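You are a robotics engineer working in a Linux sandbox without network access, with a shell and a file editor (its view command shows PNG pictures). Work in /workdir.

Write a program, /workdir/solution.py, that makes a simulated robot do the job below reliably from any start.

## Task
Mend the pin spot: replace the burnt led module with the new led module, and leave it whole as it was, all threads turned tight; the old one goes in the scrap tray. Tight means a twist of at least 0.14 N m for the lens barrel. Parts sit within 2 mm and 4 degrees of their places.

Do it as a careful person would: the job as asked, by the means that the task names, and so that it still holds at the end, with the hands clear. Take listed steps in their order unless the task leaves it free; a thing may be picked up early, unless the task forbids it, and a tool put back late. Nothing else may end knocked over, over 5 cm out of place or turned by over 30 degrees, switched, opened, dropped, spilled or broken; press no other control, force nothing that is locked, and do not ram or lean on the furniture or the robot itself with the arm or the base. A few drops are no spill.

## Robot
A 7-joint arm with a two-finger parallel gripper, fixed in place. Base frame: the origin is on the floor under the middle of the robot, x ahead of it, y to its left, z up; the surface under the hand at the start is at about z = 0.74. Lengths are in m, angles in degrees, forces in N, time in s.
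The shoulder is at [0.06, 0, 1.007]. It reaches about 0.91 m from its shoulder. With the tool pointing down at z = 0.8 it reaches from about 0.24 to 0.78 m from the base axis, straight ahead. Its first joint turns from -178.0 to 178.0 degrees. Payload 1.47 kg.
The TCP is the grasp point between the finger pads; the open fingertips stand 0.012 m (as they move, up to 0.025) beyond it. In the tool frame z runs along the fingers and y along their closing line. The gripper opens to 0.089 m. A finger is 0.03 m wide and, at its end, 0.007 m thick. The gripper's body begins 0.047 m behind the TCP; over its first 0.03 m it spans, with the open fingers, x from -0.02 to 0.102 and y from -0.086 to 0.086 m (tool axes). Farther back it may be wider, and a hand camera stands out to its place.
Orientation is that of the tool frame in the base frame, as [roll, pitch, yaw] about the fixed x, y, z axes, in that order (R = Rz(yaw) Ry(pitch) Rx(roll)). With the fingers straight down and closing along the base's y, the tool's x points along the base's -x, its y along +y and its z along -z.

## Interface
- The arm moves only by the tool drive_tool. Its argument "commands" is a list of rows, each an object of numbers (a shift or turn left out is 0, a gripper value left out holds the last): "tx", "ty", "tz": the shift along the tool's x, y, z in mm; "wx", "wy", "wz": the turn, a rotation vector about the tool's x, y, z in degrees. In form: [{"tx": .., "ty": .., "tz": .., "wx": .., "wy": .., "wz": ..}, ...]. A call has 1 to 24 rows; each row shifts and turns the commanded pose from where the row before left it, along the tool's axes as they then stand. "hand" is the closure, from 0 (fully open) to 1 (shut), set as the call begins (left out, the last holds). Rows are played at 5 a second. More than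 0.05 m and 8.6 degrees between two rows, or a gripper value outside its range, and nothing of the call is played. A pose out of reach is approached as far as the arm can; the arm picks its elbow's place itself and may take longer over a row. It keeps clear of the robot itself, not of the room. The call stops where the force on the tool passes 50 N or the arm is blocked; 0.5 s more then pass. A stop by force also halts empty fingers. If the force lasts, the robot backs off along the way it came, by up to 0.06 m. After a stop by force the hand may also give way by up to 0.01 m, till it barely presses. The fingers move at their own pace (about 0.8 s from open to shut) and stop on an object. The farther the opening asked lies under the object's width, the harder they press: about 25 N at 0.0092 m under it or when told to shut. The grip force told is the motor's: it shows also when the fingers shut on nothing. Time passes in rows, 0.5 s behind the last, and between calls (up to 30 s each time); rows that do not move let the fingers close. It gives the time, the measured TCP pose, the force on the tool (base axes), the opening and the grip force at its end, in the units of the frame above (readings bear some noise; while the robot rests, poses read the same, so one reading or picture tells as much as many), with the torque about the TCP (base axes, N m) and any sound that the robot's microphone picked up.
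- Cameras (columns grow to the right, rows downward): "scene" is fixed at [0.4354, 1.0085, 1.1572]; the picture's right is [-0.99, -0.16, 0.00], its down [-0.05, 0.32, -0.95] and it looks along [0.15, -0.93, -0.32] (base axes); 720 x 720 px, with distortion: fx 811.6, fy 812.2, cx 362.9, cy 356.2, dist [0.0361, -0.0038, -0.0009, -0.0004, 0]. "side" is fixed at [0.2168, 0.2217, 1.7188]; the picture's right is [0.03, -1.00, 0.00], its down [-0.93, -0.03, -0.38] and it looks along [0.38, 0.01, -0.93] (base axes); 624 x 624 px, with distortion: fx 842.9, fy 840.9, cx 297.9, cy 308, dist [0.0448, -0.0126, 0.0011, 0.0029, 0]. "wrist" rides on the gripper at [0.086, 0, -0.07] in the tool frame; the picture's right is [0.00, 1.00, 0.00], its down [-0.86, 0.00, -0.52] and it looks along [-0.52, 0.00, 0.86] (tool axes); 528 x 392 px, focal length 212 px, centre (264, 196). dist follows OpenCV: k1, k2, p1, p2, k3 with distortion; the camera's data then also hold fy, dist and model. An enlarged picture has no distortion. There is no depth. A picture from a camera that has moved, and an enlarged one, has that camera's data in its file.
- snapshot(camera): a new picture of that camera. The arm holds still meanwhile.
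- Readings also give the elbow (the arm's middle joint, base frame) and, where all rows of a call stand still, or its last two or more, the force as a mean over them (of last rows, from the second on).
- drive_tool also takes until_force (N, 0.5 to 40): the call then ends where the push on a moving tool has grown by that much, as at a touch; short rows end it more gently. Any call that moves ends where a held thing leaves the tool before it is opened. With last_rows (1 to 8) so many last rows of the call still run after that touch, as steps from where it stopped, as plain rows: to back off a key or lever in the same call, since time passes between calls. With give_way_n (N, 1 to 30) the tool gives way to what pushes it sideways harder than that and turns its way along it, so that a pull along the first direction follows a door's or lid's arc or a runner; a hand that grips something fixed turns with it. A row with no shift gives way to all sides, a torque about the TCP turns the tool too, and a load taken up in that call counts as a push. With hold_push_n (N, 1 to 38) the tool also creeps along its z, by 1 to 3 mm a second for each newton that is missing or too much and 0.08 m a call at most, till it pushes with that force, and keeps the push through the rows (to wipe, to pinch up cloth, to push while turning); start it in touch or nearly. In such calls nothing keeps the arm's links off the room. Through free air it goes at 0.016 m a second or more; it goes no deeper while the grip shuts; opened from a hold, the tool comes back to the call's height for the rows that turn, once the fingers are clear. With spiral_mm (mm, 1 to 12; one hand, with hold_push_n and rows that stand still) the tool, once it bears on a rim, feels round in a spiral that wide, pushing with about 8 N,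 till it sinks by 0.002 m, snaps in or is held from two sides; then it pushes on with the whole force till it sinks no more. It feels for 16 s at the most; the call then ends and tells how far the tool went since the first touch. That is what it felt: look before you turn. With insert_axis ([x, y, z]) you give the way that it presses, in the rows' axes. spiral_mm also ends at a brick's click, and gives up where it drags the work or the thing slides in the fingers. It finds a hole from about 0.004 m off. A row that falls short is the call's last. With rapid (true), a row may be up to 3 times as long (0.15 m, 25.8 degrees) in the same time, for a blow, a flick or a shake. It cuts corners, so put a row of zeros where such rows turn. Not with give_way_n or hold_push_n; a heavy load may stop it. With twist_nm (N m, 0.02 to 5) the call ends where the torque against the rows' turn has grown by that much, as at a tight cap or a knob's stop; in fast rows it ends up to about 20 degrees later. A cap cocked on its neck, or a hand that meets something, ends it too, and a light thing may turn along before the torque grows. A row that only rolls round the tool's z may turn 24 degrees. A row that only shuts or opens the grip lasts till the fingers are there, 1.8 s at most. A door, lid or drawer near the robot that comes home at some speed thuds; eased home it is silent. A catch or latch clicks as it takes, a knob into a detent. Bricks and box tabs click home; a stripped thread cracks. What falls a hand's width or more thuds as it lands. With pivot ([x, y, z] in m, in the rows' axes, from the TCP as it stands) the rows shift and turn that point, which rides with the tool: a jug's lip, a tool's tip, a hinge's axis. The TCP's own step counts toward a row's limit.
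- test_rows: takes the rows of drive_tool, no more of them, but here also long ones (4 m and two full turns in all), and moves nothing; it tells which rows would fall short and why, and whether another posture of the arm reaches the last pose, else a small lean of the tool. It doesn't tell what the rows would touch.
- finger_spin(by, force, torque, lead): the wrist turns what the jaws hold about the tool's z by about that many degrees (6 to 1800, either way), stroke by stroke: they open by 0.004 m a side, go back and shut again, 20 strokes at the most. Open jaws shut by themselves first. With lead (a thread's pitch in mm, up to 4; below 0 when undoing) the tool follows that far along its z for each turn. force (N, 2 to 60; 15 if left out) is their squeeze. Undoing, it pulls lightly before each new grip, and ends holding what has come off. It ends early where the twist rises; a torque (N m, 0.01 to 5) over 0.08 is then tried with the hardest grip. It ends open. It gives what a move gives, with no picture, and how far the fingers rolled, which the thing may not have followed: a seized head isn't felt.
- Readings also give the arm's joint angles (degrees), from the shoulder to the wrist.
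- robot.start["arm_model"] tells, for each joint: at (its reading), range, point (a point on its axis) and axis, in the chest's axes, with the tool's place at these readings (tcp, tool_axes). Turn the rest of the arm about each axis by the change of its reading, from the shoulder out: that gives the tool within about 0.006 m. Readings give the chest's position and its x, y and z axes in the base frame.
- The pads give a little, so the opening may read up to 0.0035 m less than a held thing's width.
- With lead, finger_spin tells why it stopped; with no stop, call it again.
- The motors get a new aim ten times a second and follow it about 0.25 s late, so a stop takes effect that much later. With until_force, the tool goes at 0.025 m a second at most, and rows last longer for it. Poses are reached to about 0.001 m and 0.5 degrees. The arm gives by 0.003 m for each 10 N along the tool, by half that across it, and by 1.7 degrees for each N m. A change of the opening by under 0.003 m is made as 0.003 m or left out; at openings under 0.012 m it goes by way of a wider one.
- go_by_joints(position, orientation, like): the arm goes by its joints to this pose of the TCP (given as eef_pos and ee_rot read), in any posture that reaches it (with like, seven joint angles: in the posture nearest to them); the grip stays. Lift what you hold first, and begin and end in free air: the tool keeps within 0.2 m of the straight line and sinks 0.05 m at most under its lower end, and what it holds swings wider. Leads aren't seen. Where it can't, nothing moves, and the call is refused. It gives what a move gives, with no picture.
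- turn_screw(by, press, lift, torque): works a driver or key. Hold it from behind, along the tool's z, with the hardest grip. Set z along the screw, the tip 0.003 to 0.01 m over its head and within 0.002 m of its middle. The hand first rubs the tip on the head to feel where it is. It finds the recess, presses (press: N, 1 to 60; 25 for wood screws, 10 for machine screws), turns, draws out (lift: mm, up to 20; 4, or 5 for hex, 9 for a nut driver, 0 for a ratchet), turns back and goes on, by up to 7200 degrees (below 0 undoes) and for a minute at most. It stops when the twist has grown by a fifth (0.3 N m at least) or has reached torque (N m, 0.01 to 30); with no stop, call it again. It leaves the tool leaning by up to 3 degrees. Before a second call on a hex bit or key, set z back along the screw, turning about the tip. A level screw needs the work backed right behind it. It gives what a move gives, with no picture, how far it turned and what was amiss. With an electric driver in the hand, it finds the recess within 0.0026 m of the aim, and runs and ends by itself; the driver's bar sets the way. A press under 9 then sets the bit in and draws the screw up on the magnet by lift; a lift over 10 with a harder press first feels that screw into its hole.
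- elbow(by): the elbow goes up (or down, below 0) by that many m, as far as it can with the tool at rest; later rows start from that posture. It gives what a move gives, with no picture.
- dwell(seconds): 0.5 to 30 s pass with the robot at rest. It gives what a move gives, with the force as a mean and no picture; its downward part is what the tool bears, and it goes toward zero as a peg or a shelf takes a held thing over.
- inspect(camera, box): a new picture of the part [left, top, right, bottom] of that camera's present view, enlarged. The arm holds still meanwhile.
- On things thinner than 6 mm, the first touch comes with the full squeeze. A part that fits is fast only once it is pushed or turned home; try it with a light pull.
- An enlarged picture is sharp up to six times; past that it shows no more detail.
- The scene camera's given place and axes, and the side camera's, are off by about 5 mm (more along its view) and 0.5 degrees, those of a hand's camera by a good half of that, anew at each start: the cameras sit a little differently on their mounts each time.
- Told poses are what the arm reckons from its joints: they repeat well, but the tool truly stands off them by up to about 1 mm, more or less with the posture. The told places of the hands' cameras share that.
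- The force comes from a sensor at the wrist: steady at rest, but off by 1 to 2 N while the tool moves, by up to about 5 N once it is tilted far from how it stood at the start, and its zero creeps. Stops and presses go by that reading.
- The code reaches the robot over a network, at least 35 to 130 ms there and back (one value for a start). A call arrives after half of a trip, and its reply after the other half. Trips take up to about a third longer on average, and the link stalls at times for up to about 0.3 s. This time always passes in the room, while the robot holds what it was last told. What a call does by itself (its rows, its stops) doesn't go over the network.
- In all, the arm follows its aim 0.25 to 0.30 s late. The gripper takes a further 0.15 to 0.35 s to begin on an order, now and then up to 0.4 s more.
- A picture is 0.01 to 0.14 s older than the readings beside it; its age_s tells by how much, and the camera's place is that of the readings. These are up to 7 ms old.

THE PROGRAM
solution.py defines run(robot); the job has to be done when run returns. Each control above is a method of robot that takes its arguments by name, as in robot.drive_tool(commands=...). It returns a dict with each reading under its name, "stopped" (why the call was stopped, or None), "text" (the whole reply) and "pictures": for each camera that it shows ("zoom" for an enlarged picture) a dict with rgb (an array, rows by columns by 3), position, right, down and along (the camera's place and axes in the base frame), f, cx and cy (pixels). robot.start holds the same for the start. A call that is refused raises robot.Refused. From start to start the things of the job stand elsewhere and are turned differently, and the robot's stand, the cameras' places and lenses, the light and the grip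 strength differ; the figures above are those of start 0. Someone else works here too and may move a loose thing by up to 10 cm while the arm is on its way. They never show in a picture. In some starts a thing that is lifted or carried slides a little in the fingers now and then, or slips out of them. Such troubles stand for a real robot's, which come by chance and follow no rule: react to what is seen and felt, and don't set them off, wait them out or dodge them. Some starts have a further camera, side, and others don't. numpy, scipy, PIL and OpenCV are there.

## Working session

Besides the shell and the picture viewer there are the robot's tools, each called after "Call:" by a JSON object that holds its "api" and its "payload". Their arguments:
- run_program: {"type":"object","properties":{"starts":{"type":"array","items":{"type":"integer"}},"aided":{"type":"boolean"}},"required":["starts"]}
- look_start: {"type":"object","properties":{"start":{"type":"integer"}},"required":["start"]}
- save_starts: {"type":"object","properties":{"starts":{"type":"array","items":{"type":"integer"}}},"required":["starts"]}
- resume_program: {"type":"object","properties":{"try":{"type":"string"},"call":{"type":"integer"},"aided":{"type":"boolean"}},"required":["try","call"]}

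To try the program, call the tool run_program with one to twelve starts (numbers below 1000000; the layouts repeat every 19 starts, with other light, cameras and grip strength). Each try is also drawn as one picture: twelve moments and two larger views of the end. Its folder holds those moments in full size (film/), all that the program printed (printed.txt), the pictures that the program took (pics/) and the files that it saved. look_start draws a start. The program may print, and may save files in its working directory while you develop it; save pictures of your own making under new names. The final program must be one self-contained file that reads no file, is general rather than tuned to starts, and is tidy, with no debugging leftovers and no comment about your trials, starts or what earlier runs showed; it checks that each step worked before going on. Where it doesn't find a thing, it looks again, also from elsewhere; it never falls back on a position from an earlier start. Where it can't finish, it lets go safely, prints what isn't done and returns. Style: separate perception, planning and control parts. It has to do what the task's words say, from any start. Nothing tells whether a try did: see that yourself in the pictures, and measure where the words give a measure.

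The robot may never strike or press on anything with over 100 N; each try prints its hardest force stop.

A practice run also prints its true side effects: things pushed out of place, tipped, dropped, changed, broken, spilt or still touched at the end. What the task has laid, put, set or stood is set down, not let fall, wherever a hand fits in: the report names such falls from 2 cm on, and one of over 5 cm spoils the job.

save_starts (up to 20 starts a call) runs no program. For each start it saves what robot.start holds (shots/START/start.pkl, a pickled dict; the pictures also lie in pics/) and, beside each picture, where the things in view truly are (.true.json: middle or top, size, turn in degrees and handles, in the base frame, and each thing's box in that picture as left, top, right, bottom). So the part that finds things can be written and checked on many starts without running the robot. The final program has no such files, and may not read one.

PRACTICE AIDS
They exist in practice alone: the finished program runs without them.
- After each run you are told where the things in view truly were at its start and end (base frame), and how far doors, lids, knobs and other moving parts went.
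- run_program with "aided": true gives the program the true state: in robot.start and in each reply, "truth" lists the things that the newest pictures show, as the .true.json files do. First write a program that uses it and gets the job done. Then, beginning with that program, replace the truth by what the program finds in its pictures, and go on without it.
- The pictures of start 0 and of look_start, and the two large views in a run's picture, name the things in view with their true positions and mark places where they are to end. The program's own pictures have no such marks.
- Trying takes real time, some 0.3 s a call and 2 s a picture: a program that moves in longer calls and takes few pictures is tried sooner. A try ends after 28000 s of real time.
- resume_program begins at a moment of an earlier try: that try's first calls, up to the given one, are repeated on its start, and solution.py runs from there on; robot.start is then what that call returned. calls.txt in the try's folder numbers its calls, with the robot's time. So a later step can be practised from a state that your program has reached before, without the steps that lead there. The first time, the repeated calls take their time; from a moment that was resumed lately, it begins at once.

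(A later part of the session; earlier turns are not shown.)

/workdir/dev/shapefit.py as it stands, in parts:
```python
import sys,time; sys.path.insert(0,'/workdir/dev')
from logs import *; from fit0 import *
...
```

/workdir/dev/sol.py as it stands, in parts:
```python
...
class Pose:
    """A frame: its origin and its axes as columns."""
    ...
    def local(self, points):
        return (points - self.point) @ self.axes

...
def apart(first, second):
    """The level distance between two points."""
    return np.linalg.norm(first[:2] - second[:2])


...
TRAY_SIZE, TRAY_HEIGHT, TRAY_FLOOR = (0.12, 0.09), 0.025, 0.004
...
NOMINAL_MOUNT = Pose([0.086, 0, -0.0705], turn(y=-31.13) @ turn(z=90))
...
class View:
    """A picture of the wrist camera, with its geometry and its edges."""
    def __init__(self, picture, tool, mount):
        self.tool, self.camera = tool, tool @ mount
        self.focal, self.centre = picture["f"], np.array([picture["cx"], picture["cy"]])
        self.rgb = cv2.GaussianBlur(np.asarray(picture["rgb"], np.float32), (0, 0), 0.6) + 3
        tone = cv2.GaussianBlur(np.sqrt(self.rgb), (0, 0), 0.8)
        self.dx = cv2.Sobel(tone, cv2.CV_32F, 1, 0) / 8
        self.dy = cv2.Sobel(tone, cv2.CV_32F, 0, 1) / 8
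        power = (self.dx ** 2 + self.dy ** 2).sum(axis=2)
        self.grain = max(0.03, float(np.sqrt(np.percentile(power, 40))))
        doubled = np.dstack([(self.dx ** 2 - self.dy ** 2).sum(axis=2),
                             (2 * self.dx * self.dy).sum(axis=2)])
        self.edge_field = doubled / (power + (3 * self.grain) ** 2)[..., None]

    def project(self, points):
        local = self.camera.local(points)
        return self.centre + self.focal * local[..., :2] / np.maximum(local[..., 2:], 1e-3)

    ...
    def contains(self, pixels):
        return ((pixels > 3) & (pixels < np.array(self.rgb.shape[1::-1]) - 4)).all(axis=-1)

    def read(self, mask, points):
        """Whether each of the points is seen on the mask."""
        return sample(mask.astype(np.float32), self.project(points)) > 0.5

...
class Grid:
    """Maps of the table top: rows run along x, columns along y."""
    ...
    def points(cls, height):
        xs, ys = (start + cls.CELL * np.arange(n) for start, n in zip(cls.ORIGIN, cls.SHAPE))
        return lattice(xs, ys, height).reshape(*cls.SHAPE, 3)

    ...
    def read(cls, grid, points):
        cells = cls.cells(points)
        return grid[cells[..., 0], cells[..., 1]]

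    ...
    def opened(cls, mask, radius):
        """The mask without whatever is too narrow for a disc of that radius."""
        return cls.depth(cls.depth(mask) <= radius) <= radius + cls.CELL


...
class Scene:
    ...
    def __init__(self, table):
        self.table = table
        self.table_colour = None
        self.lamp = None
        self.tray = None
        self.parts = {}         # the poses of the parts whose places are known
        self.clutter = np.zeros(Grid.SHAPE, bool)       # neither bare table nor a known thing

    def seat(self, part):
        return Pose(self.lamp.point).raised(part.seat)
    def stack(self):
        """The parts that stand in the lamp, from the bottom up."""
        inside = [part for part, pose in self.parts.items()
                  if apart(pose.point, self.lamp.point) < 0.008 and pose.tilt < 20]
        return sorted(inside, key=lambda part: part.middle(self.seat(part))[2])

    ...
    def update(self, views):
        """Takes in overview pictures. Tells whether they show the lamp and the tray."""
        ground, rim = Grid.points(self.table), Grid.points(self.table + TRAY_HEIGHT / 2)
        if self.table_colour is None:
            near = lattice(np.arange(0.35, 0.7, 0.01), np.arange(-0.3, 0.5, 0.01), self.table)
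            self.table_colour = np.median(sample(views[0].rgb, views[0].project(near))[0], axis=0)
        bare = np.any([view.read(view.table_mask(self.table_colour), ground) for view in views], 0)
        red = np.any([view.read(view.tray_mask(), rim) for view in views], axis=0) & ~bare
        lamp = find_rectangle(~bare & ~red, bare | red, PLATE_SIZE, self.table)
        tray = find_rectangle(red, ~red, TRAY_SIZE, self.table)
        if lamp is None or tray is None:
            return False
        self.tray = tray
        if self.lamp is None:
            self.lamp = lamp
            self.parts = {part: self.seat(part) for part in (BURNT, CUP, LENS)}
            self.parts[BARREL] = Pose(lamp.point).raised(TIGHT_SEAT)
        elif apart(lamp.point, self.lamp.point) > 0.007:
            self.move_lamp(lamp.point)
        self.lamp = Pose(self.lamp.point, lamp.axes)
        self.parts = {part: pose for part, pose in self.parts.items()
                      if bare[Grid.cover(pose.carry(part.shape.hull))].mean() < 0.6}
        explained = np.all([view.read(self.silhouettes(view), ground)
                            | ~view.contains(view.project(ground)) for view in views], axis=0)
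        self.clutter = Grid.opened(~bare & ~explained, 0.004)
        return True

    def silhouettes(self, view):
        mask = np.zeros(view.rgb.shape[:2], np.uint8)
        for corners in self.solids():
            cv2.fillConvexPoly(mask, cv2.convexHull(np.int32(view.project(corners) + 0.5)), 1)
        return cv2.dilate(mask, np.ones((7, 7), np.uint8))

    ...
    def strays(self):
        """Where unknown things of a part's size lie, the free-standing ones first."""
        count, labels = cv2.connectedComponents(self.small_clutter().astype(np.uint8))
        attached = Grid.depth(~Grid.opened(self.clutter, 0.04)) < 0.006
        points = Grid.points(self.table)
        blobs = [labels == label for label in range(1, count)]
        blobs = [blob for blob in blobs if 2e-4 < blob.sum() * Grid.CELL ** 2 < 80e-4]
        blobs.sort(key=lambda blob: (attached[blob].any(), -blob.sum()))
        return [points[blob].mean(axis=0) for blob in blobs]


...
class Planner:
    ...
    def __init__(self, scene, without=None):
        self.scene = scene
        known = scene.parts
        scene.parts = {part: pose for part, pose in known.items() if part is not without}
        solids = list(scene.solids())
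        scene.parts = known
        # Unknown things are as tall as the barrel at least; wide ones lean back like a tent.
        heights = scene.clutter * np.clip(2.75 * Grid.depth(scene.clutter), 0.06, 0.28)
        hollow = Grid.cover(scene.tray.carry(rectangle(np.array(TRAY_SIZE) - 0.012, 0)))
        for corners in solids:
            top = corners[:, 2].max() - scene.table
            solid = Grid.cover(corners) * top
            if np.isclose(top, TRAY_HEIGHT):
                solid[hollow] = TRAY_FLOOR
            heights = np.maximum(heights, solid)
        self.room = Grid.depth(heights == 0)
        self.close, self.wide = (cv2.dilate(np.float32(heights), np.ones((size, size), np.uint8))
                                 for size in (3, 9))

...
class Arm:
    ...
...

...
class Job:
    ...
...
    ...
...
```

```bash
    """Drives the tool through poses, works the fingers and takes pictures."""

    def __init__(self, robot):
        self.robot = robot
        self.mount = NOMINAL_MOUNT
        self.read(robot.start)
        self.aim = self.pose

    def read(self, reply):
        axes = Rotation.from_euler("xyz", reply["ee_rot"], degrees=True).as_matrix()
        self.pose = Pose(reply["eef_pos"], axes)
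        self.force, self.torque = np.array(reply["ft_force"]), np.array(reply["ft_torque"])
        self.opening, self.squeeze = reply["gripper_width"], reply["gripper_force"]

    def unfold(self, point, spin):
        """Goes to the point in a posture that leaves the wrist room to turn both ways."""
        joints = [heading(point), -10, 0, 100, 0, 90, -spin]
        self.read(self.robot.go_by_joints(position=list(point), like=joints,
                                          orientation=[180, 0, heading(point) + spin]))
        self.aim = self.pose

    def play(self, rows, **options):
        """Plays rows and tells whether they were cut short."""
        reply = self.robot.drive_tool(commands=rows, **options)
        self.read(reply)
        if reply["stopped"] or "out of reach" in reply["text"]:
            self.aim = self.pose
            if "left the tool" in (reply["stopped"] or ""):
                raise Slipped("the part slipped out of the fingers")
            return True
        return False

    def drive(self, poses, step=0.04, sweep=8.0, pause=0, rest=0, **options):
        """Goes through the poses after pause still rows; tells whether it was cut short."""
        rows, last = [{"tz": 0.0}] * pause, self.aim
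        for pose in poses:
            shift, twist = pose.point - last.point, turn_vector(last.axes.T @ pose.axes)
            count = int(np.ceil(max(np.linalg.norm(shift) / step, np.linalg.norm(twist) / sweep) - 1e-3))
            for index in range(count):
                row = np.r_[1000 * shift @ last.axes @ turn(*twist * index / count), twist] / count
                rows.append(dict(zip(("tx", "ty", "tz", "wx", "wy", "wz"), row.tolist())))
            last = pose
        rows += [{"tz": 0.0}] * (rest if rows else 1)
        for first in range(0, len(rows), 24):
            if self.play(rows[first:first + 24], **options):
                return True
        self.aim = last
        return False

    def glide(self, poses, **options):
        """Moves through free air and comes to rest."""
        if self.drive(poses, rest=1, **options):
            raise Setback("the arm was stopped on its way")
        self.aim = blend(self.aim, self.pose, 0.3)

    def feel(self, height, force=4.0, step=0.002):
        """Moves straight up or down by height, unless it meets something; tells whether it did."""
        return self.drive([self.aim.raised(height)], step=step, until_force=force)

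    def nudge(self):
        """Presses down lightly and gives way sideways, so that a part slides off a chamfer."""
        self.play([{"tz": 0.0}] * 6, hold_push_n=5, give_way_n=1)
        self.aim = self.pose

    def spiral(self):
        """Feels round for the hole while the held part bears on its rim."""
        self.play([{"tz": 0.0}] * 3, hold_push_n=6, spiral_mm=3)
        self.aim = self.pose

    @staticmethod
    def closure(opening):
        return float(np.clip(1 - opening / FULL_OPENING, 0, 1))

    def set_fingers(self, opening):
        self.play([{"tz": 0.0}], hand=self.closure(opening))

    def grip(self, part):
        self.set_fingers(2 * part.radius - 0.02)
        if not self.holds(part):
            raise Setback(f"the fingers did not close on the {part.name}")

    def holds(self, part):
        return self.squeeze > 5 and -0.0045 < self.opening - 2 * part.radius < 0.003

    def overview(self):
        return View(self.robot.snapshot(camera="wrist")["pictures"]["wrist"], self.pose, self.mount)

    def close_up(self, point, size):
        """An enlarged picture, size high, of the point."""
        lens = self.robot_lens
        x, y, depth = (self.pose @ self.mount).local(point)
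        half = np.minimum(lens["f"] * size / depth / 2 * lens["size"] / lens["size"][1], lens["size"] / 2)
        middle = np.clip(lens["centre"] + lens["f"] * np.array([x, y]) / depth, half, lens["size"] - half)
        box = [int(edge) for edge in np.r_[middle - half, middle + half]]
        return View(self.robot.inspect(camera="wrist", box=box)["pictures"]["zoom"], self.pose, self.mount)

    robot_lens = {"f": 212.5, "centre": np.array([264, 196]), "size": np.array([528, 392])}


# ======================================================================================
# The job
# ======================================================================================

class StackChanged(Exception):
    """The lamp no longer holds the part that was put in last."""


class Job:
    ATTEMPTS = 9
    OVERVIEWS = [((0.45, 0.0, 1.11), 160), ((0.57, 0.24, 1.09), 150)]
    MORE_OVERVIEWS = [((0.4, 0.42, 1.08), 140), ((0.36, 0.1, 1.1), 20), ((0.42, -0.25, 1.08), 150),
                      ((0.64, 0.0, 1.08), 160)]

    def __init__(self, robot):
        self.arm = Arm(robot)
        self.scene = Scene(table=0.74)
        self.load = None        # the part in the fingers
        self.held = None        # its pose in the tool frame
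        self.last_seen = {}     # where each part was when it was last seen or held

    # ---- moving and looking

    def travel(self, goal, opening=None, margin=0.015):
        """Goes to the goal, or as low over it as is clear."""
        arm = self.arm
        body = hand_points(arm.opening)
        options = {}
        if self.load:
            body = np.vstack([body, self.held.carry(self.load.shape.hull)])
        elif opening is not None:
            body = np.vstack([body, hand_points(opening)])
            options["hand"] = arm.closure(opening)
        route = Planner(self.scene).route(arm.aim, goal, body, margin) if self.scene.lamp else [goal]
        arm.glide(route, step=0.03 if self.load else 0.045, **options)

    def survey(self, thorough=False):
        """Looks over the table; from more places if asked to, or if the lamp or tray is hidden."""
        views = []
        for places in (self.OVERVIEWS, self.MORE_OVERVIEWS):
            for point, spin in places:
                self.travel(Pose(point, tool_axes(heading(point) + spin)), FULL_OPENING, margin=0.03)
                views.append(self.arm.overview())
            if not (thorough and places is self.OVERVIEWS) and self.scene.update(views):
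                return
        raise Failure("the pin spot and the scrap tray are not both in sight")

    def look_at(self, point, height, size, yaw):
        """A close-up of the point, with the TCP that high over it."""
        self.travel(Planner(self.scene).viewpoint(point + height * UP, yaw), FULL_OPENING)
        return self.arm.close_up(point, size)

    def touch_table(self):
        """Measures the table's height with the fingertips."""
        scene, opening = self.scene, 0.02
        spot, _ = Planner(scene).free_spot(NEW, Pose(NEW.grip * UP, turn(x=180)), scene.lamp.point, HOME_YAW)
        self.travel(Planner(scene).viewpoint(spot + 0.05 * UP, HOME_YAW), opening)
        if not self.arm.feel(-0.06, force=3, step=0.0015):
            raise Failure("the table is not where it should be")
        rise = self.arm.pose.point[2] - fingertip(opening) - 0.0003 - scene.table
        self.arm.glide([self.arm.aim.raised(0.03)])
        scene.table += rise
        scene.lamp = scene.lamp.raised(rise)
        scene.parts = {part: pose.raised(rise) for part, pose in scene.parts.items()}

    def calibrate(self):
        """Finds the camera's true place on the hand by looking at the barrel from several sides."""
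        scene = self.scene
        for _ in range(3):
            barrel = scene.parts[BARREL]
            top = barrel.carry(BARREL.height * UP)
            base = heading(top)
            views = [self.look_at(top, height, size, base + spin) for height, size, spin in
                     ((0.11, 0.12, 110), (0.045, 0.1, 160), (0.045, 0.1, 110), (0.045, 0.1, 40),
                      (0.045, 0.1, -20))]
            result = calibrate_mount(views, barrel)
            if result:
                self.arm.mount = result[0]
                scene.move_lamp(result[1].point)
                return
            self.survey()
        raise Failure("the lens barrel is not seen clearly")

    def check(self, part, guess, reach):
        """The part's pose if a close look finds it near the guess and the same way up, or None."""
        middle = part.middle(guess)
        size = max(0.07, 1.3 * np.hypot(2 * part.radius, part.height)) + 2 * reach
        view = self.look_at(middle, 0.045 + part.height / 2, size, HOME_YAW)
        flipped = guess @ Pose(part.height * UP, turn(y=180))
        guesses = [guess.raised(height) for height in (0, -0.004, 0.004)] + [flipped]
        pose = find_part([view], part, guesses, reach)
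        return pose if pose and pose.axis @ guess.axis > 0.97 else None

    def examine(self, part, point):
        """The part's pose if it lies near the point, any way up, or None."""
        views = [self.look_at(point + 0.02 * UP, 0.1, 0.15, heading(point) + spin) for spin in (150, 30)]
        guesses = [part.resting(point, axes) for axes in all_attitudes()]
        return find_part(views, part, guesses, 0.04, keep=10)

    def locate(self, part):
        """Finds the part: where it should be, or else wherever it may have got to."""
        scene = self.scene
        known = scene.parts.get(part)
        pose = self.check(part, known, 0.008) if known and known.tilt < 20 else None
        if pose is None:
            scene.parts.pop(part, None)
            pose = self.search(part, known)
        scene.note(part, pose)
        self.last_seen[part] = part.middle(pose)
        return pose

    def search(self, part, known):
        scene = self.scene
        if known:
            scene.parts[part] = known
            pose = self.examine(part, part.middle(known) * [1, 1, 0]
                                + UP * known.carry(part.shape.hull)[:, 2].min())
            del scene.parts[part]
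            if pose:
                return pose
            self.survey()
        for thorough in (False, True):
            if thorough:
                self.survey(thorough)
            for point in self.hiding_places(part, thorough):
                pose = None if part in self.last_seen else self.check(part, Pose(point), 0.015)
                pose = pose or self.examine(part, point)
                if pose and all(np.linalg.norm(other.middle(place) - part.middle(pose)) > 0.008
                                for other, place in scene.parts.items()):
                    return pose
        raise Failure(f"the {part.name} is nowhere to be seen")

    def hiding_places(self, part, thorough):
        scene = self.scene
        places = [point for point in scene.strays() if 0.2 < apart(point, SHOULDER) < 0.82][:6 if thorough else 2]
        if part in self.last_seen:
            below = self.last_seen[part] * [1, 1, 0] + scene.table * UP
            if apart(below, scene.lamp.point) < 0.07:
                places.insert(0, scene.seat(part).point)
            places.append(below)
        if thorough:
            places += [scene.tray.point, *scene.lamp.carry(circle(0.065, 0, 6))]
        return places

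    def look_at_load(self):
        """Measures how the part sits in the fingers."""
        part, arm = self.load, self.arm
        guess = arm.pose @ self.held
        view = arm.close_up(part.middle(guess), max(0.085, 1.45 * np.hypot(2 * part.radius, part.height)))
        guesses = [arm.pose @ Pose(slide * UP, turn(y=angle)) @ self.held
                   for angle in (0, -4, 4, -9, 9, -16, 16) for slide in (0, 0.006)]
        fit = fit_shape([view], part.shape, guesses, 0.008)
        if not arm.holds(part):
            raise Slipped(f"the {part.name} slipped out of the fingers")
        if fit.quality < 0.4:
            return False
        self.held = arm.pose.inverse() @ fit.pose
        return True

    # ---- handling one part

    def pick(self, part, pose):
        arm = self.arm
        tool, opening = Planner(self.scene, without=part).grasp(part, pose, HOME_YAW)
        self.travel(tool, opening, margin=0.006)
        arm.drive([tool], step=0.005, until_force=5)
        if arm.pose.point[2] - tool.point[2] > 0.0025:
            raise Setback(f"the fingers met something on their way to the {part.name}")
        arm.grip(part)
        self.load, self.held = part, arm.pose.inverse() @ pose
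        del self.scene.parts[part]
        if arm.feel(0.012, force=6, step=0.003) and (arm.feel(0.008, force=6) or arm.force[2] < -6):
            self.release()
            raise Setback(f"the {part.name} is stuck")

    def release(self):
        """Opens the fingers, notes where the part stays and draws the hand up."""
        part, arm = self.load, self.arm
        pose = arm.pose @ self.held
        arm.set_fingers(2 * part.radius + 0.011)
        self.load = None
        self.scene.parts[part] = pose
        self.last_seen[part] = part.middle(pose)
        top = pose.carry(part.shape.hull)[:, 2].max()
        tips = arm.pose.carry(hand_points(arm.opening))[:, 2].min()
        arm.glide([arm.aim.raised(max(0, top - tips) + 0.01)], step=0.015)

    def approach(self, tool, point, size):
        """Stops short of the tool pose, where the camera sees the point past the load."""
        back = -0.055 * unit(tool.axes[:, 0] * [1, 1, 0])
        over = max(0.0, point[2] + 0.015 - (tool @ self.held).carry(self.load.shape.hull)[:, 2].min())
        goal = tool.shifted(back).raised(over)
        self.travel(goal if reachable(goal) else tool.raised(over + 0.06), margin=0.012)
        return self.arm.close_up(point, size)

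    def set_down(self, point, tool, ground_mask):
        """Sets the load down on the point, once that is seen to be the ground expected there."""
        part, arm = self.load, self.arm
        if tool.tilt > 170:
            view = self.approach(tool, point, 0.09)
            ground = point + np.vstack([circle(radius, 0, 16) for radius in (0.008, 0.016, 0.024)])
            if view.read(ground_mask(view), ground).mean() < 0.75:
                raise Setback(f"the place for the {part.name} is not as it was")
        self.travel(tool, margin=0.01)
        wished = tool @ self.held
        if self.look_at_load():
            level = Rotation.align_vectors([wished.axis], [(tool @ self.held).axis])[0].as_matrix()
            levelled = part.resting(point, level @ tool.axes @ self.held.axes) @ self.held.inverse()
            if np.isfinite(Planner(self.scene).cost(levelled, 2 * part.radius + 0.011, 0)):
                tool = levelled
                self.travel(tool, margin=0.008)
        arm.feel(tool.point[2] - arm.aim.point[2] - 0.008, force=3)
        if arm.pose.point[2] - tool.point[2] > 0.01:
            raise Setback(f"the {part.name} met something on its way down")
        self.release()

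    def park(self):
        """Sets the load down on a bare spot, as nearly upright as the grasp allows."""
        scene = self.scene
        point, tool = Planner(scene).free_spot(self.load, self.held, self.arm.pose.point, HOME_YAW)
        self.set_down(point, tool, lambda view: view.table_mask(scene.table_colour))

    def scrap(self):
        """Sets the load down in the tray."""
        planner = Planner(self.scene)
        point = self.scene.tray.point + TRAY_FLOOR * UP
        options = [planner.placing(self.load, self.held, point, tilt, pitch, HOME_YAW)
                   for tilt, pitch in resting_pitches(self.held.axis) if tilt != 90]
        cost, tool = min(options, key=lambda option: option[0], default=(np.inf, None))
        if np.isinf(cost):
            self.park()
        else:
            self.set_down(point, tool, View.tray_mask)

    def seating_pose(self):
        """The tool pose that puts the load on its seat, or None if it is held too crooked."""
        part = self.load
        tilt, pitch = (resting_pitches(self.held.axis) or [(90, 0)])[0]
        if tilt != 0 or abs(pitch) > 7:
            return None
        return Planner(self.scene).placing(part, self.held, self.scene.seat(part).point, 0, pitch, HOME_YAW)[1]

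    def sight_lamp(self, tool):
        """Measures the lamp's place on the way to it; tells whether it looks as it should."""
        scene, part = self.scene, self.load
        shape = BODY_SHAPE
        for below in scene.stack():
            shape = shape.with_on_top(below.shape, below.seat)
        view = self.approach(tool, scene.seat(part).point + part.entry * UP, 0.095)
        fit = fit_shape([view], shape, [Pose(scene.lamp.point)], 0.012, freedoms=2)
        if fit.quality > 0.4:
            scene.move_lamp(fit.pose.point)
        return fit.quality > 0.4

    def insert(self):
        """Puts the load on its seat in the lamp; one that is held askew is set down instead."""
        part, arm = self.load, self.arm
        tool = self.seating_pose()
        if tool is None:
            return self.park()
        if not self.sight_lamp(tool):
            self.survey()
            tool = self.seating_pose()
            if tool is None or not self.sight_lamp(tool):
                self.park()
                raise StackChanged
        self.travel(self.seating_pose().raised(part.entry), margin=0.008)
        tool = self.seating_pose() if self.look_at_load() else None
        if tool is None:
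            return self.park()
        arm.glide([tool.raised(max(part.entry + 0.004, arm.aim.point[2] - tool.point[2]))])
        arm.glide([tool.raised(part.entry + 0.002)], step=0.004)

        def gap():
            return arm.pose.point[2] - tool.point[2]

        for _ in range(3):
            arm.feel(-gap() - 0.003, step=0.003 if gap() > 0.01 else 0.0015)
            before = gap()
            if before > 0.0012:
                arm.nudge()
            if gap() < 0.0015:
                return self.release()
            if gap() > max(0.0025, before - 0.001):
                arm.spiral()
        if gap() < 0.0025:
            return self.release()
        arm.feel(part.entry + 0.01 - gap(), force=8)
        raise Setback(f"the {part.name} did not go into its seat")

    def recover(self, trouble):
        """Frees the hand after a setback and looks over the table again."""
        arm = self.arm
        print(f"Trying again: {trouble}.")
        if self.load and not arm.holds(self.load):
            self.last_seen[self.load] = self.load.middle(arm.pose @ self.held)
            self.load = None
            arm.drive([], pause=8)
        if not self.load:
            arm.set_fingers(min(FULL_OPENING, arm.opening + 0.03))
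        arm.feel(0.03, force=8, step=0.005)
        self.survey()

    def persist(self, step, aim):
        """Repeats the step until it tells that it is done, recovering from setbacks."""
        trouble = None
        for _ in range(self.ATTEMPTS):
            try:
                if trouble:
                    self.recover(trouble)
                    trouble = None
                if step():
                    return
            except Setback as setback:
                trouble = setback
        raise Failure(f"could not {aim}" + (f" ({trouble})" if trouble else ""))

    def bring(self, part, deliver, arrived):
        """Takes the part and delivers it, until a look shows that it has arrived."""

        def step():
            if not self.load:
                pose = self.locate(part)
                if arrived(part, pose):
                    return True
                self.pick(part, pose)
            deliver()
            return False

        self.survey()
        self.persist(step, f"move the {part.name}")

    def is_parked(self, part, pose):
        return pose.tilt < 5 and pose.point[2] < self.scene.table + 0.003

    def is_scrapped(self, part, pose):
        middle = part.middle(pose)
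        view = self.arm.close_up(middle, 0.12)
        floor = middle * [1, 1, 0] + circle(part.radius + 0.006, self.scene.table + TRAY_FLOOR, 32)
        return middle[2] < self.scene.table + TRAY_HEIGHT and view.read(view.tray_mask(), floor).mean() > 0.5

    def is_seated(self, part, pose):
        seat = self.scene.seat(part).point
        return pose.tilt < 3 and apart(pose.point, seat) < 0.002 and pose.point[2] - seat[2] < 0.0017

    # ---- the thread

    def take_barrel(self, pose, yaw):
        """Lowers the open fingers round the barrel."""
        tool = Pose(pose.carry(BARREL.grip * UP), tool_axes(yaw))
        self.travel(tool, 2 * BARREL.radius + 0.014, margin=0.006)
        if self.arm.drive([tool], step=0.005, until_force=5):
            raise Setback("the fingers met something on their way to the lens barrel")
        return tool

    def turn_barrel(self, tool, yaw, **options):
        """Grips the barrel and turns it to that yaw along its thread; tells whether it stopped."""
        self.arm.grip(BARREL)
        rise = THREAD_LEAD * (yaw - yaw_of(tool)) / 360
        return self.arm.drive([Pose(tool.point + rise * UP, tool_axes(yaw))], **options)

    def turn_back(self, tool, yaw):
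        """Opens the fingers and turns them to that yaw, at the height they have reached."""
        tool = Pose(np.r_[tool.point[:2], self.arm.aim.point[2]], tool_axes(yaw))
        self.arm.drive([self.arm.aim, tool], sweep=20, pause=5, hand=self.arm.closure(2 * BARREL.radius + 0.012))
        return tool

    def leave_barrel(self):
        self.arm.set_fingers(2 * BARREL.radius + 0.014)
        self.arm.glide([self.arm.aim.raised(0.05)], step=0.02)

    def unscrew(self):
        """Turns the barrel until a light pull lifts it, and leaves it standing on its thread."""
        arm = self.arm
        pose = self.locate(BARREL)
        low, high = Planner(self.scene, without=BARREL).stroke(pose.carry(BARREL.grip * UP))
        tool = self.take_barrel(pose, low)
        for stroke in range(int(6 * 360 / (high - low))):
            self.turn_barrel(tool, high, sweep=20)
            if arm.aim.point[2] - BARREL.grip > self.scene.seat(BARREL).point[2] - 0.001:
                rest, start = arm.aim, arm.pose.point[2]
                arm.drive([rest.raised(0.003)], step=0.0015, rest=1)
                free = arm.force[2] > -4 and arm.pose.point[2] - start > 0.0018
                arm.drive([rest])
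                if free:
                    self.leave_barrel()
                    self.scene.parts[BARREL] = self.scene.seat(BARREL)
                    return True
            tool = self.turn_back(tool, low)
        raise Setback("the lens barrel does not come off its thread")

    def screw_tight(self):
        """Screws the barrel down, tightens it and looks whether it is home."""
        arm = self.arm
        pose = self.locate(BARREL)
        low, high = Planner(self.scene, without=BARREL).stroke(pose.carry(BARREL.grip * UP))
        tool = self.take_barrel(pose, high)
        for _ in range(int(5 * 360 / (high - low))):
            snug = self.turn_barrel(tool, low, sweep=15, twist_nm=0.12)
            tool = self.turn_back(tool, high)
            if snug and self.tighten(tool):
                break
            tool = self.turn_back(tool, high) if snug else tool
        else:
            raise Setback("the lens barrel does not get tight")
        self.leave_barrel()
        self.scene.parts[BARREL] = Pose(self.scene.lamp.point).raised(TIGHT_SEAT)
        pose = self.locate(BARREL)
        if pose.point[2] - self.scene.table > TIGHT_SEAT + 0.0015 or pose.tilt > 3:
            raise Failure("the lens barrel is tight before it is home")
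        return True

    def tighten(self, tool):
        """Turns on in small steps; tells whether the twist reached a safe margin over tight."""
        arm = self.arm
        arm.grip(BARREL)
        idle = arm.torque[2]
        for step in range(1, 16):
            arm.drive([Pose(tool.point, tool_axes(yaw_of(tool) - 3 * step))], rest=1)
            if arm.torque[2] - idle > 0.25:
                return True
        return False

    # ---- the whole

    def get_ready(self):
        self.arm.unfold(*self.OVERVIEWS[0])
        self.survey()
        self.touch_table()
        self.calibrate()
        self.persist(lambda: self.locate(NEW), "find the new led module")

    def take_apart(self):
        self.persist(self.unscrew, "unscrew the lens barrel")
        for part in (BARREL, LENS, CUP):
            self.bring(part, self.park, self.is_parked)

    def put_together(self):
        order, done = (NEW, CUP, LENS, BARREL), 0
        for _ in range(3 * len(order)):
            try:
                self.bring(order[done], self.insert, self.is_seated)
                done += 1
            except StackChanged:
                done = max(0, done - 1)
            if done == len(order):
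                return
        raise Failure("the parts do not stay in the lamp")

    def scrap_burnt_module(self):
        self.bring(BURNT, self.scrap, self.is_scrapped)

    def withdraw(self):
        """Sets down whatever is still held and takes the hand clear."""
        arm = self.arm
        try:
            if self.load and arm.holds(self.load):
                try:
                    self.park()
                except Setback:
                    arm.feel(self.scene.table - arm.aim.point[2], force=3)
            self.load = None
            arm.set_fingers(min(FULL_OPENING, arm.opening + 0.015))
            arm.feel(0.04, force=8, step=0.005)
            point, spin = self.OVERVIEWS[0]
            self.travel(Pose(point, tool_axes(heading(point) + spin)), FULL_OPENING, margin=0.03)
        except (Setback, arm.robot.Refused) as trouble:
            print(f"The hand could not be taken clear: {trouble}.")

    def steps(self):
        return [("find the things", self.get_ready),
                ("take the pin spot apart", self.take_apart),
                ("put the burnt led module in the scrap tray", self.scrap_burnt_module),
                ("fit the new led module, the cup, the lens and the barrel", self.put_together),
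                ("screw the lens barrel tight",
                 lambda: self.persist(self.screw_tight, "tighten the lens barrel"))]


def run(robot):
    job = Job(robot)
    steps = job.steps()
    try:
        while steps:
            steps[0][1]()
            steps.pop(0)
        print("The pin spot is mended and the burnt led module is in the scrap tray.")
    except (Failure, Setback, robot.Refused) as trouble:
        print(f"Stopped: {trouble}. Not done: {'; '.join(name for name, _ in steps)}.")
    job.withdraw()
E
cat > dev/wrap.py <<'E'


# ---------------- development wrapper (logging only) ----------------
import pickle as _pk, sys as _sys, time as _time, traceback as _tb, builtins as _bi
_OUT=open('trace.txt','w',buffering=1); _VIEWS=[]; _FITS=[]; _T={}
np.set_printoptions(suppress=True,precision=4,linewidth=220)
def _log(*a): _bi.print(*a,file=_OUT)
def print(*a): _bi.print(*a); _log('PRINT',*a)
def _who():
    f=_sys._getframe(2); o=[]
    while f:
        if f.f_code.co_qualname.startswith('Job.') and f.f_code.co_name not in('persist','step','<lambda>','bring'): o.append(f.f_code.co_name)
        f=f.f_back
    return '<'.join(o[:3])
class _Proxy:
    def __init__(s,r): s._r=r; s.start=r.start; s.Refused=r.Refused; s.n=0
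    def __getattr__(s,name):
        def call(**k):
            s.n+=1; r=getattr(s._r,name)(**k)
            if 'eef_pos' in r:
                known=('time','eef_pos','ee_rot','ft_force','ft_torque','gripper_width','gripper_force','joint angles','elbow','chest','joints allow','mean force','stopped in')
                extra=[l[:160] for l in r['text'].split('\n') if not l.startswith(known)]
                o={a:(round(b,2) if isinstance(b,float) else b) for a,b in k.items() if a not in('commands','like','position','orientation')}
                _log(s.n,_who(),len(k.get('commands',[])),o or '',r['time'],r['eef_pos'],r['ee_rot'],'F',r['ft_force'],'Tz',r['ft_torque'][2],'w',r['gripper_width'],r['gripper_force'],(r['stopped'] or '')[:70],extra or '','J',r['joint angles'])
            for t in r.get('truth',[]) or []:
                if 'centre' in t:
                    o=_T.get(t['name'])
                    if o is None or o['centre']!=t['centre'] or o['tilt']!=t['tilt']: _log('      TRUE',t['name'],t['centre'],'foot',t['foot_top_z'][0],'yaw',t['yaw'],'tilt',t['tilt'])
                    _T[t['name']]=t
            return r
        return call
_vi=View.__init__
def _init(self,picture,tool,mount):
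    _vi(self,picture,tool,mount); self.id=len(_VIEWS)
    p=dict(picture); p['rgb']=cv2.imencode('.png',np.asarray(p['rgb']))[1]
    _VIEWS.append(dict(pic=p,tool=(tool.point,tool.axes),mount=(mount.point,mount.axes),tag=_who(),truth=dict(_T)))
View.__init__=_init
_fs=fit_shape
def fit_shape(views,shape,guesses,reach,freedoms=5,keep=4):
    f=_fs(views,shape,guesses,reach,freedoms,keep)
    name={id(v):k for k,v in globals().items() if isinstance(v,Shape)}.get(id(shape),'STACK')
    _FITS.append(dict(views=[v.id for v in views],shape=name,raw=(shape.profiles,shape.rings,shape.walls),guesses=[(g.point,g.axes) for g in guesses],reach=reach,freedoms=freedoms,keep=keep,pose=(f.pose.point,f.pose.axes),q=f.quality,tag=_who()))
    _log('   FIT',len(_FITS)-1,_who(),name,'q %.2f'%f.quality,f.pose.point,'tilt %.1f'%f.pose.tilt,'off',np.round((f.pose.point-guesses[0].point)*1000,1),'rel',np.round(views[-1].tool.local(f.pose.point)*1000,1))
    return f
_up=Scene.update; _MAPS=[]
def _update(self,views):
    ok=_up(self,views)
    if ok:
        _log('   MAP',len(_MAPS),'lamp',self.lamp.point,'tray',self.tray.point,'parts',[p.name.split()[0] for p in self.parts],'strays',np.round(self.strays(),3)[:5,:2].tolist() if self.strays() else [])
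        _MAPS.append(dict(views=[v.id for v in views],clutter=np.packbits(self.clutter)))
    else: _log('   MAP failed')
    return ok
Scene.update=_update
_run=run
def run(robot):
    t=_time.process_time()
    try: globals().get('_main',_run)(_Proxy(robot))
    except Exception: _log(_tb.format_exc()); _bi.print(_tb.format_exc()[-700:])
    finally: _log('cpu',_time.process_time()-t); _pk.dump(dict(views=_VIEWS,fits=_FITS,maps=_MAPS),open('log.pkl','wb'))
E
cat > /tmp/a.py <<'E'
import sys,time; sys.path.insert(0,'dev')
from logs import *; from sol import *
np.set_printoptions(suppress=True,precision=3,linewidth=200)
print(NOMINAL_MOUNT.axes.T)
import glob,os
ims=[]
for r in sorted(glob.glob('runs/009*')+glob.glob('runs/010*')):
    L=load(os.path.basename(r)); V=lambda e,m=NOMINAL_MOUNT:View(e['pic'],Pose(e['p'],e['R']),m)
    T={t['name']:t for e in L[:7] for t in e['truth']}
    t0=time.time(); sc=Scene(0.74); ok=sc.update([V(L[0]),V(L[1])]); t1=time.time()
    err=lambda p,n:np.round((p[:2]-T[n]['centre'][:2])*1000) if n in T else None
    st=sc.strays()
    res=calibrate_mount([V(e) for e in L[2:6]],sc.parts[BARREL])
    print(r,ok,round(t1-t0,2),err(sc.lamp.point,'lens barrel'),err(sc.tray.point,'scrap tray'),len(st),err(st[0],'new led module'),res and ((NOMINAL_MOUNT.inverse()@res[0]).point*1000,np.round((res[1].point[:2]-T['lens barrel']['centre'][:2])*1000,2)),end=' ')
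    if res and 'start4' not in r and '18' not in r and '24' not in r:
        Y=[];E=[];Q=[]
        for e in L:
            k=e['tag'].split()[0]
            if k not in('held','look','put','seated'): continue
            name=e['tag'].split(' ',1)[1]; part=[p for p in(BURNT,NEW,CUP,LENS,BARREL) if p.name==name][0]
            t=[t for t in e['truth'] if t['name']==name][0]; foot=np.array(t['centre'][:2]+[t['foot_top_z'][0]])
            v=V(e,res[0]); f=fit_shape([v],part.shape,[Pose(foot)],0.008); Q.append(f.quality)
            if looks_scorched([v],part,f.pose)!=part.scorched: print('COLOUR',name)
            if t['tilt']>2: continue
            if k=='held': Y.append(v.tool.local(f.pose.point)[1]*1000)
            elif np.linalg.norm(f.pose.point-foot)<.005: E.append((f.pose.point-foot)*1000)
        print('y',np.round([np.mean(Y),np.std(Y)],2),'err',np.mean(E,0),np.std(E,0),'q',np.sort(Q)[:3],end='')
    print()
    P=Planner(sc); im=np.dstack([np.uint8(np.clip(P.close*2500,0,255))]*3); im[...,0]=np.where(sc.small_clutter(),0,im[...,0]); ims.append(im)
mont(ims,'v/a.png',4,420)
E
python /tmp/a.py
```

```text
[[ 0.     1.     0.   ]
 [-0.856  0.    -0.517]
 [-0.517  0.     0.856]]
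runs/009_start1 True 1.02 [10.  0.] [11. -5.] 7 [ 5. -7.] (array([-0.243, -2.754,  1.238]), array([ 0.09, -0.74])) y [-0.17  0.08] err [ 0.179 -0.67  -0.045] [0.309 0.469 0.465] q [0.653 0.697 0.729]
runs/009_start12 True 0.98 [5. 0.] [ 0. -5.] 3 [ 7. -7.] (array([0.154, 0.646, 5.262]), array([-0.24,  0.13])) y [-0.03  0.  ] err nan nan q [0.742]
runs/009_start6 True 1.01 [0. 0.] [-2. -2.] 4 [-1. -1.] (array([-1.26 ,  1.364, -1.599]), array([-0.12,  0.18])) y [-0.04  0.07] err [ 0.164 -0.166  0.004] [0.562 0.275 0.614] q [0.735 0.749 0.757]
runs/009_start9 True 0.98 [0. 0.] [ 3. -6.] 4 [-3. -3.] (array([0.752, 0.058, 2.149]), array([-0.27,  0.17])) y [-0.02  0.06] err [-0.119 -0.08  -0.218] [0.497 0.212 0.43 ] q [0.7   0.768 0.806]
runs/010_start13 True 0.94 [5. 0.] [ 3. -8.] 5 [ 5. -5.] (array([-0.899, -0.578,  4.656]), array([-0.44,  0.68])) y [-0.02  0.07] err [-0.041  0.285 -0.02 ] [0.354 0.352 0.249] q [0.717 0.721 0.726]
runs/010_start16 True 0.92 [0. 0.] [-3. -2.] 3 [ 1. -1.] (array([-1.532,  0.455,  0.824]), array([-0.27,  0.44])) y [-0.05  0.04] err [ 0.189  0.223 -0.383] [0.317 0.321 0.241] q [0.303 0.74  0.759]
runs/010_start18 True 0.92 [0. 5.] [ 4. -2.] 5 [4. 1.] (array([ 0.439, -0.91 ,  0.309]), array([-0.11,  0.25])) 
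runs/010_start2 True 0.99 [0. 0.] [ 1. -5.] 6 [ 1. -3.] (array([-1.414,  0.15 ,  0.244]), array([-0.34,  0.27])) y [-0.12  0.04] err [ 0.025  0.033 -0.386] [0.406 0.498 0.401] q [0.72  0.723 0.758]
runs/010_start24 True 0.98 [5. 0.] [ 4. -1.] 2 [-1. -1.] (array([-0.732,  1.744,  1.075]), array([ 0.12, -0.58])) 
runs/010_start3 True 0.99 [5. 0.] [ 8. -7.] 6 [-238. -310.] (array([ 1.729, -1.7  , -2.702]), array([0.03, 0.7 ])) y [-0.03  0.04] err [ 0.12   0.552 -0.047] [0.535 0.548 0.686] q [0.643 0.663 0.681]
runs/010_start4 True 0.96 [5. 0.] [ 6. -4.] 2 [ 4. -5.] (array([ 0.709, -0.912,  1.754]), array([ 0.36, -0.21])) 
runs/010_start7 True 1.09 [0. 5.] [-1. -3.] 4 [-1.  2.] (array([-0.592,  0.387,  3.493]), array([-0.4 ,  0.54])) y [0.23 0.03] err [-0.203  0.032 -0.344] [0.413 0.243 0.377] q [0.357 0.432 0.752]
numpy/_core/fromnumeric.py:3860: RuntimeWarning: Mean of empty slice.
  return _methods._mean(a, axis=axis, dtype=dtype,
numpy/_core/_methods.py:144: RuntimeWarning: invalid value encountered in scalar divide
  ret = ret.dtype.type(ret / rcount)
numpy/_core/_methods.py:222: RuntimeWarning: Degrees of freedom <= 0 for slice
  ret = _var(a, axis=axis, dtype=dtype, out=out, ddof=ddof,
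numpy/_core/_methods.py:180: RuntimeWarning: invalid value encountered in divide
  arrmean = um.true_divide(arrmean, div, out=arrmean,
numpy/_core/_methods.py:214: RuntimeWarning: invalid value encountered in scalar divide
  ret = ret.dtype.type(ret / rcount)
```

View /workdir/v/a.png

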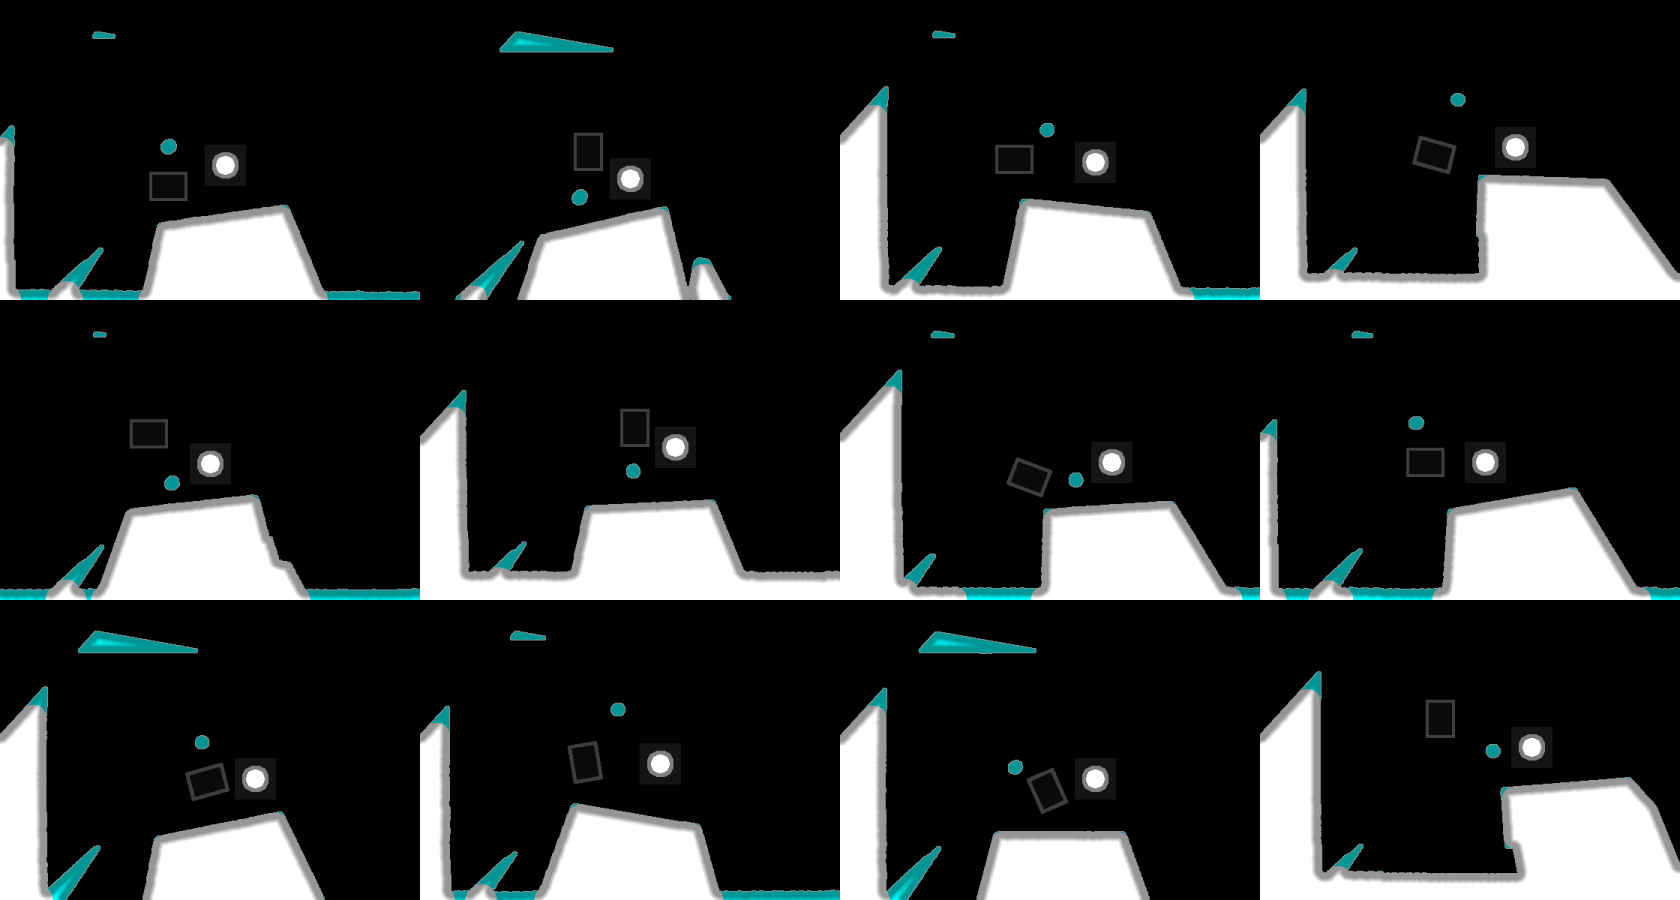

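```bash
cd /workdir; cat > dev/ed.py <<'E'
def edit(*pairs,f='/workdir/dev/sol.py'):
    s=open(f).read()
    for a,b in zip(pairs[::2],pairs[1::2]):
        assert s.count(a)==1,(s.count(a),a)
        s=s.replace(a,b)
    open(f,'w').write(s)
E
cat > dev/build.sh <<'E'
#!/bin/bash
cd /workdir; cat dev/sol.py $@ > solution.py; python -c "import ast;ast.parse(open('solution.py').read())"
E
chmod +x dev/build.sh; python - <<'E'
import sys; sys.path.insert(0,'/workdir/dev')
from ed import edit
edit('''Grid.points(self.table + TRAY_HEIGHT / 2)''','''Grid.points(self.table + 0.7 * TRAY_HEIGHT)''',
'''apart(lamp.point, self.lamp.point) > 0.007''','''apart(lamp.point, self.lamp.point) > 0.012''',
'''self.lamp.point) < 0.008 and''','''self.lamp.point) < 0.015 and''',
'''        explained = np.all([view.read(self.silhouettes(view), ground)
                            | ~view.contains(view.project(ground)) for view in views], axis=0)
''','''        beyond = [~view.contains(view.project(ground)) for view in views]
        explained = np.all([view.read(self.silhouettes(view), ground) | cells
                            for view, cells in zip(views, beyond)], axis=0)
        self.unseen = np.all(beyond, axis=0)
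''',
'''# neither bare table nor a known thing
''','''# neither bare table nor a known thing
        self.unseen = np.ones(Grid.SHAPE, bool)
''',
'''        attached = Grid.depth(~Grid.opened(self.clutter, 0.04)) < 0.006
''','''        attached = Grid.depth(~Grid.opened(self.clutter, 0.04) & ~self.unseen) < 0.01
''',
'''Grid.depth(heights == 0)''','''Grid.depth((heights == 0) & ~scene.unseen)''',
'''        return View(self.robot.snapshot(camera="wrist")["pictures"]["wrist"], self.pose, self.mount)
''','''        self.wide_view = View(self.robot.snapshot(camera="wrist")["pictures"]["wrist"], self.pose, self.mount)
        return self.wide_view
''',
'''        lens = self.robot_lens
        x, y, depth = (self.pose @ self.mount).local(point)
        half = np.minimum(lens["f"] * size / depth / 2 * lens["size"] / lens["size"][1], lens["size"] / 2)
        middle = np.clip(lens["centre"] + lens["f"] * np.array([x, y]) / depth, half, lens["size"] - half)
''','''        wide = self.wide_view or self.overview()
        x, y, depth = (self.pose @ self.mount).local(point)
        half = wide.size / 2 * min(1.0, wide.focal * size / depth / wide.size[1])
        middle = np.clip(wide.centre + wide.focal * np.array([x, y]) / depth, half, wide.size - half)
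''',
'''

    robot_lens = {"f": 212.5, "centre": np.array([264, 196]), "size": np.array([528, 392])}''','',
'''        self.mount = NOMINAL_MOUNT
''','''        self.mount = NOMINAL_MOUNT
        self.wide_view = None
''',
'''        tone = cv2''','''        self.size = np.array(self.rgb.shape[1::-1])
        tone = cv2''',
'''np.array(self.rgb.shape[1::-1]) - 4''','self.size - 4',
'''self.check(part, known, 0.008)''','''self.check(part, known, 0.012)''',
'''[Pose(scene.lamp.point)], 0.012, freedoms=2)''','''[Pose(scene.lamp.point)], 0.015, freedoms=2)''')
E
dev/build.sh dev/wrap.py
```

```text
(no output)
```

Call:
{"api": "run_program", "payload": {"starts": [6], "aided": true}}

```text
start 6: the program ran to its end; ended at 427 s after 224 calls; force stops 0; side effects: none; picture: runs/011_start6/film.png
truly, at the start (base frame, m): new led module middle [0.533, 0.09, 0.747], turned -78.0 degrees; reflector cup middle [0.64, 0.25, 0.817], turned -90.0 degrees; mounted lens middle [0.64, 0.25, 0.834], turned -90.0 degrees; lens barrel middle [0.64, 0.25, 0.819], turned -90.0 degrees; burnt led module middle [0.64, 0.25, 0.801], turned -90.0 degrees; scrap top [0.632, -0.018, 0.744], turned -92.0 degrees; pin spot body middle [0.64, 0.25, 0.769], turned -90.0 degrees; scrap tray middle [0.632, -0.018, 0.752], turned -92.0 degrees
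truly, at the end (base frame, m): new led module middle [0.533, 0.09, 0.747], turned -78.0 degrees; reflector cup middle [0.46, 0.15, 0.753], turned -93.0 degrees; mounted lens middle [0.565, 0.39, 0.75], turned -85.0 degrees; lens barrel middle [0.49, 0.255, 0.768], turned -51.0 degrees; burnt led module middle [0.64, 0.25, 0.801], turned -90.0 degrees; scrap top [0.632, -0.018, 0.744], turned -92.0 degrees; scrap tray middle [0.632, -0.018, 0.752], turned -92.0 degrees
Stopped: the burnt led module is nowhere to be seen. Not done: put the burnt led module in the scrap tray; fit the new led module, the cup, the lens and the barrel; screw the lens barrel tight.
```

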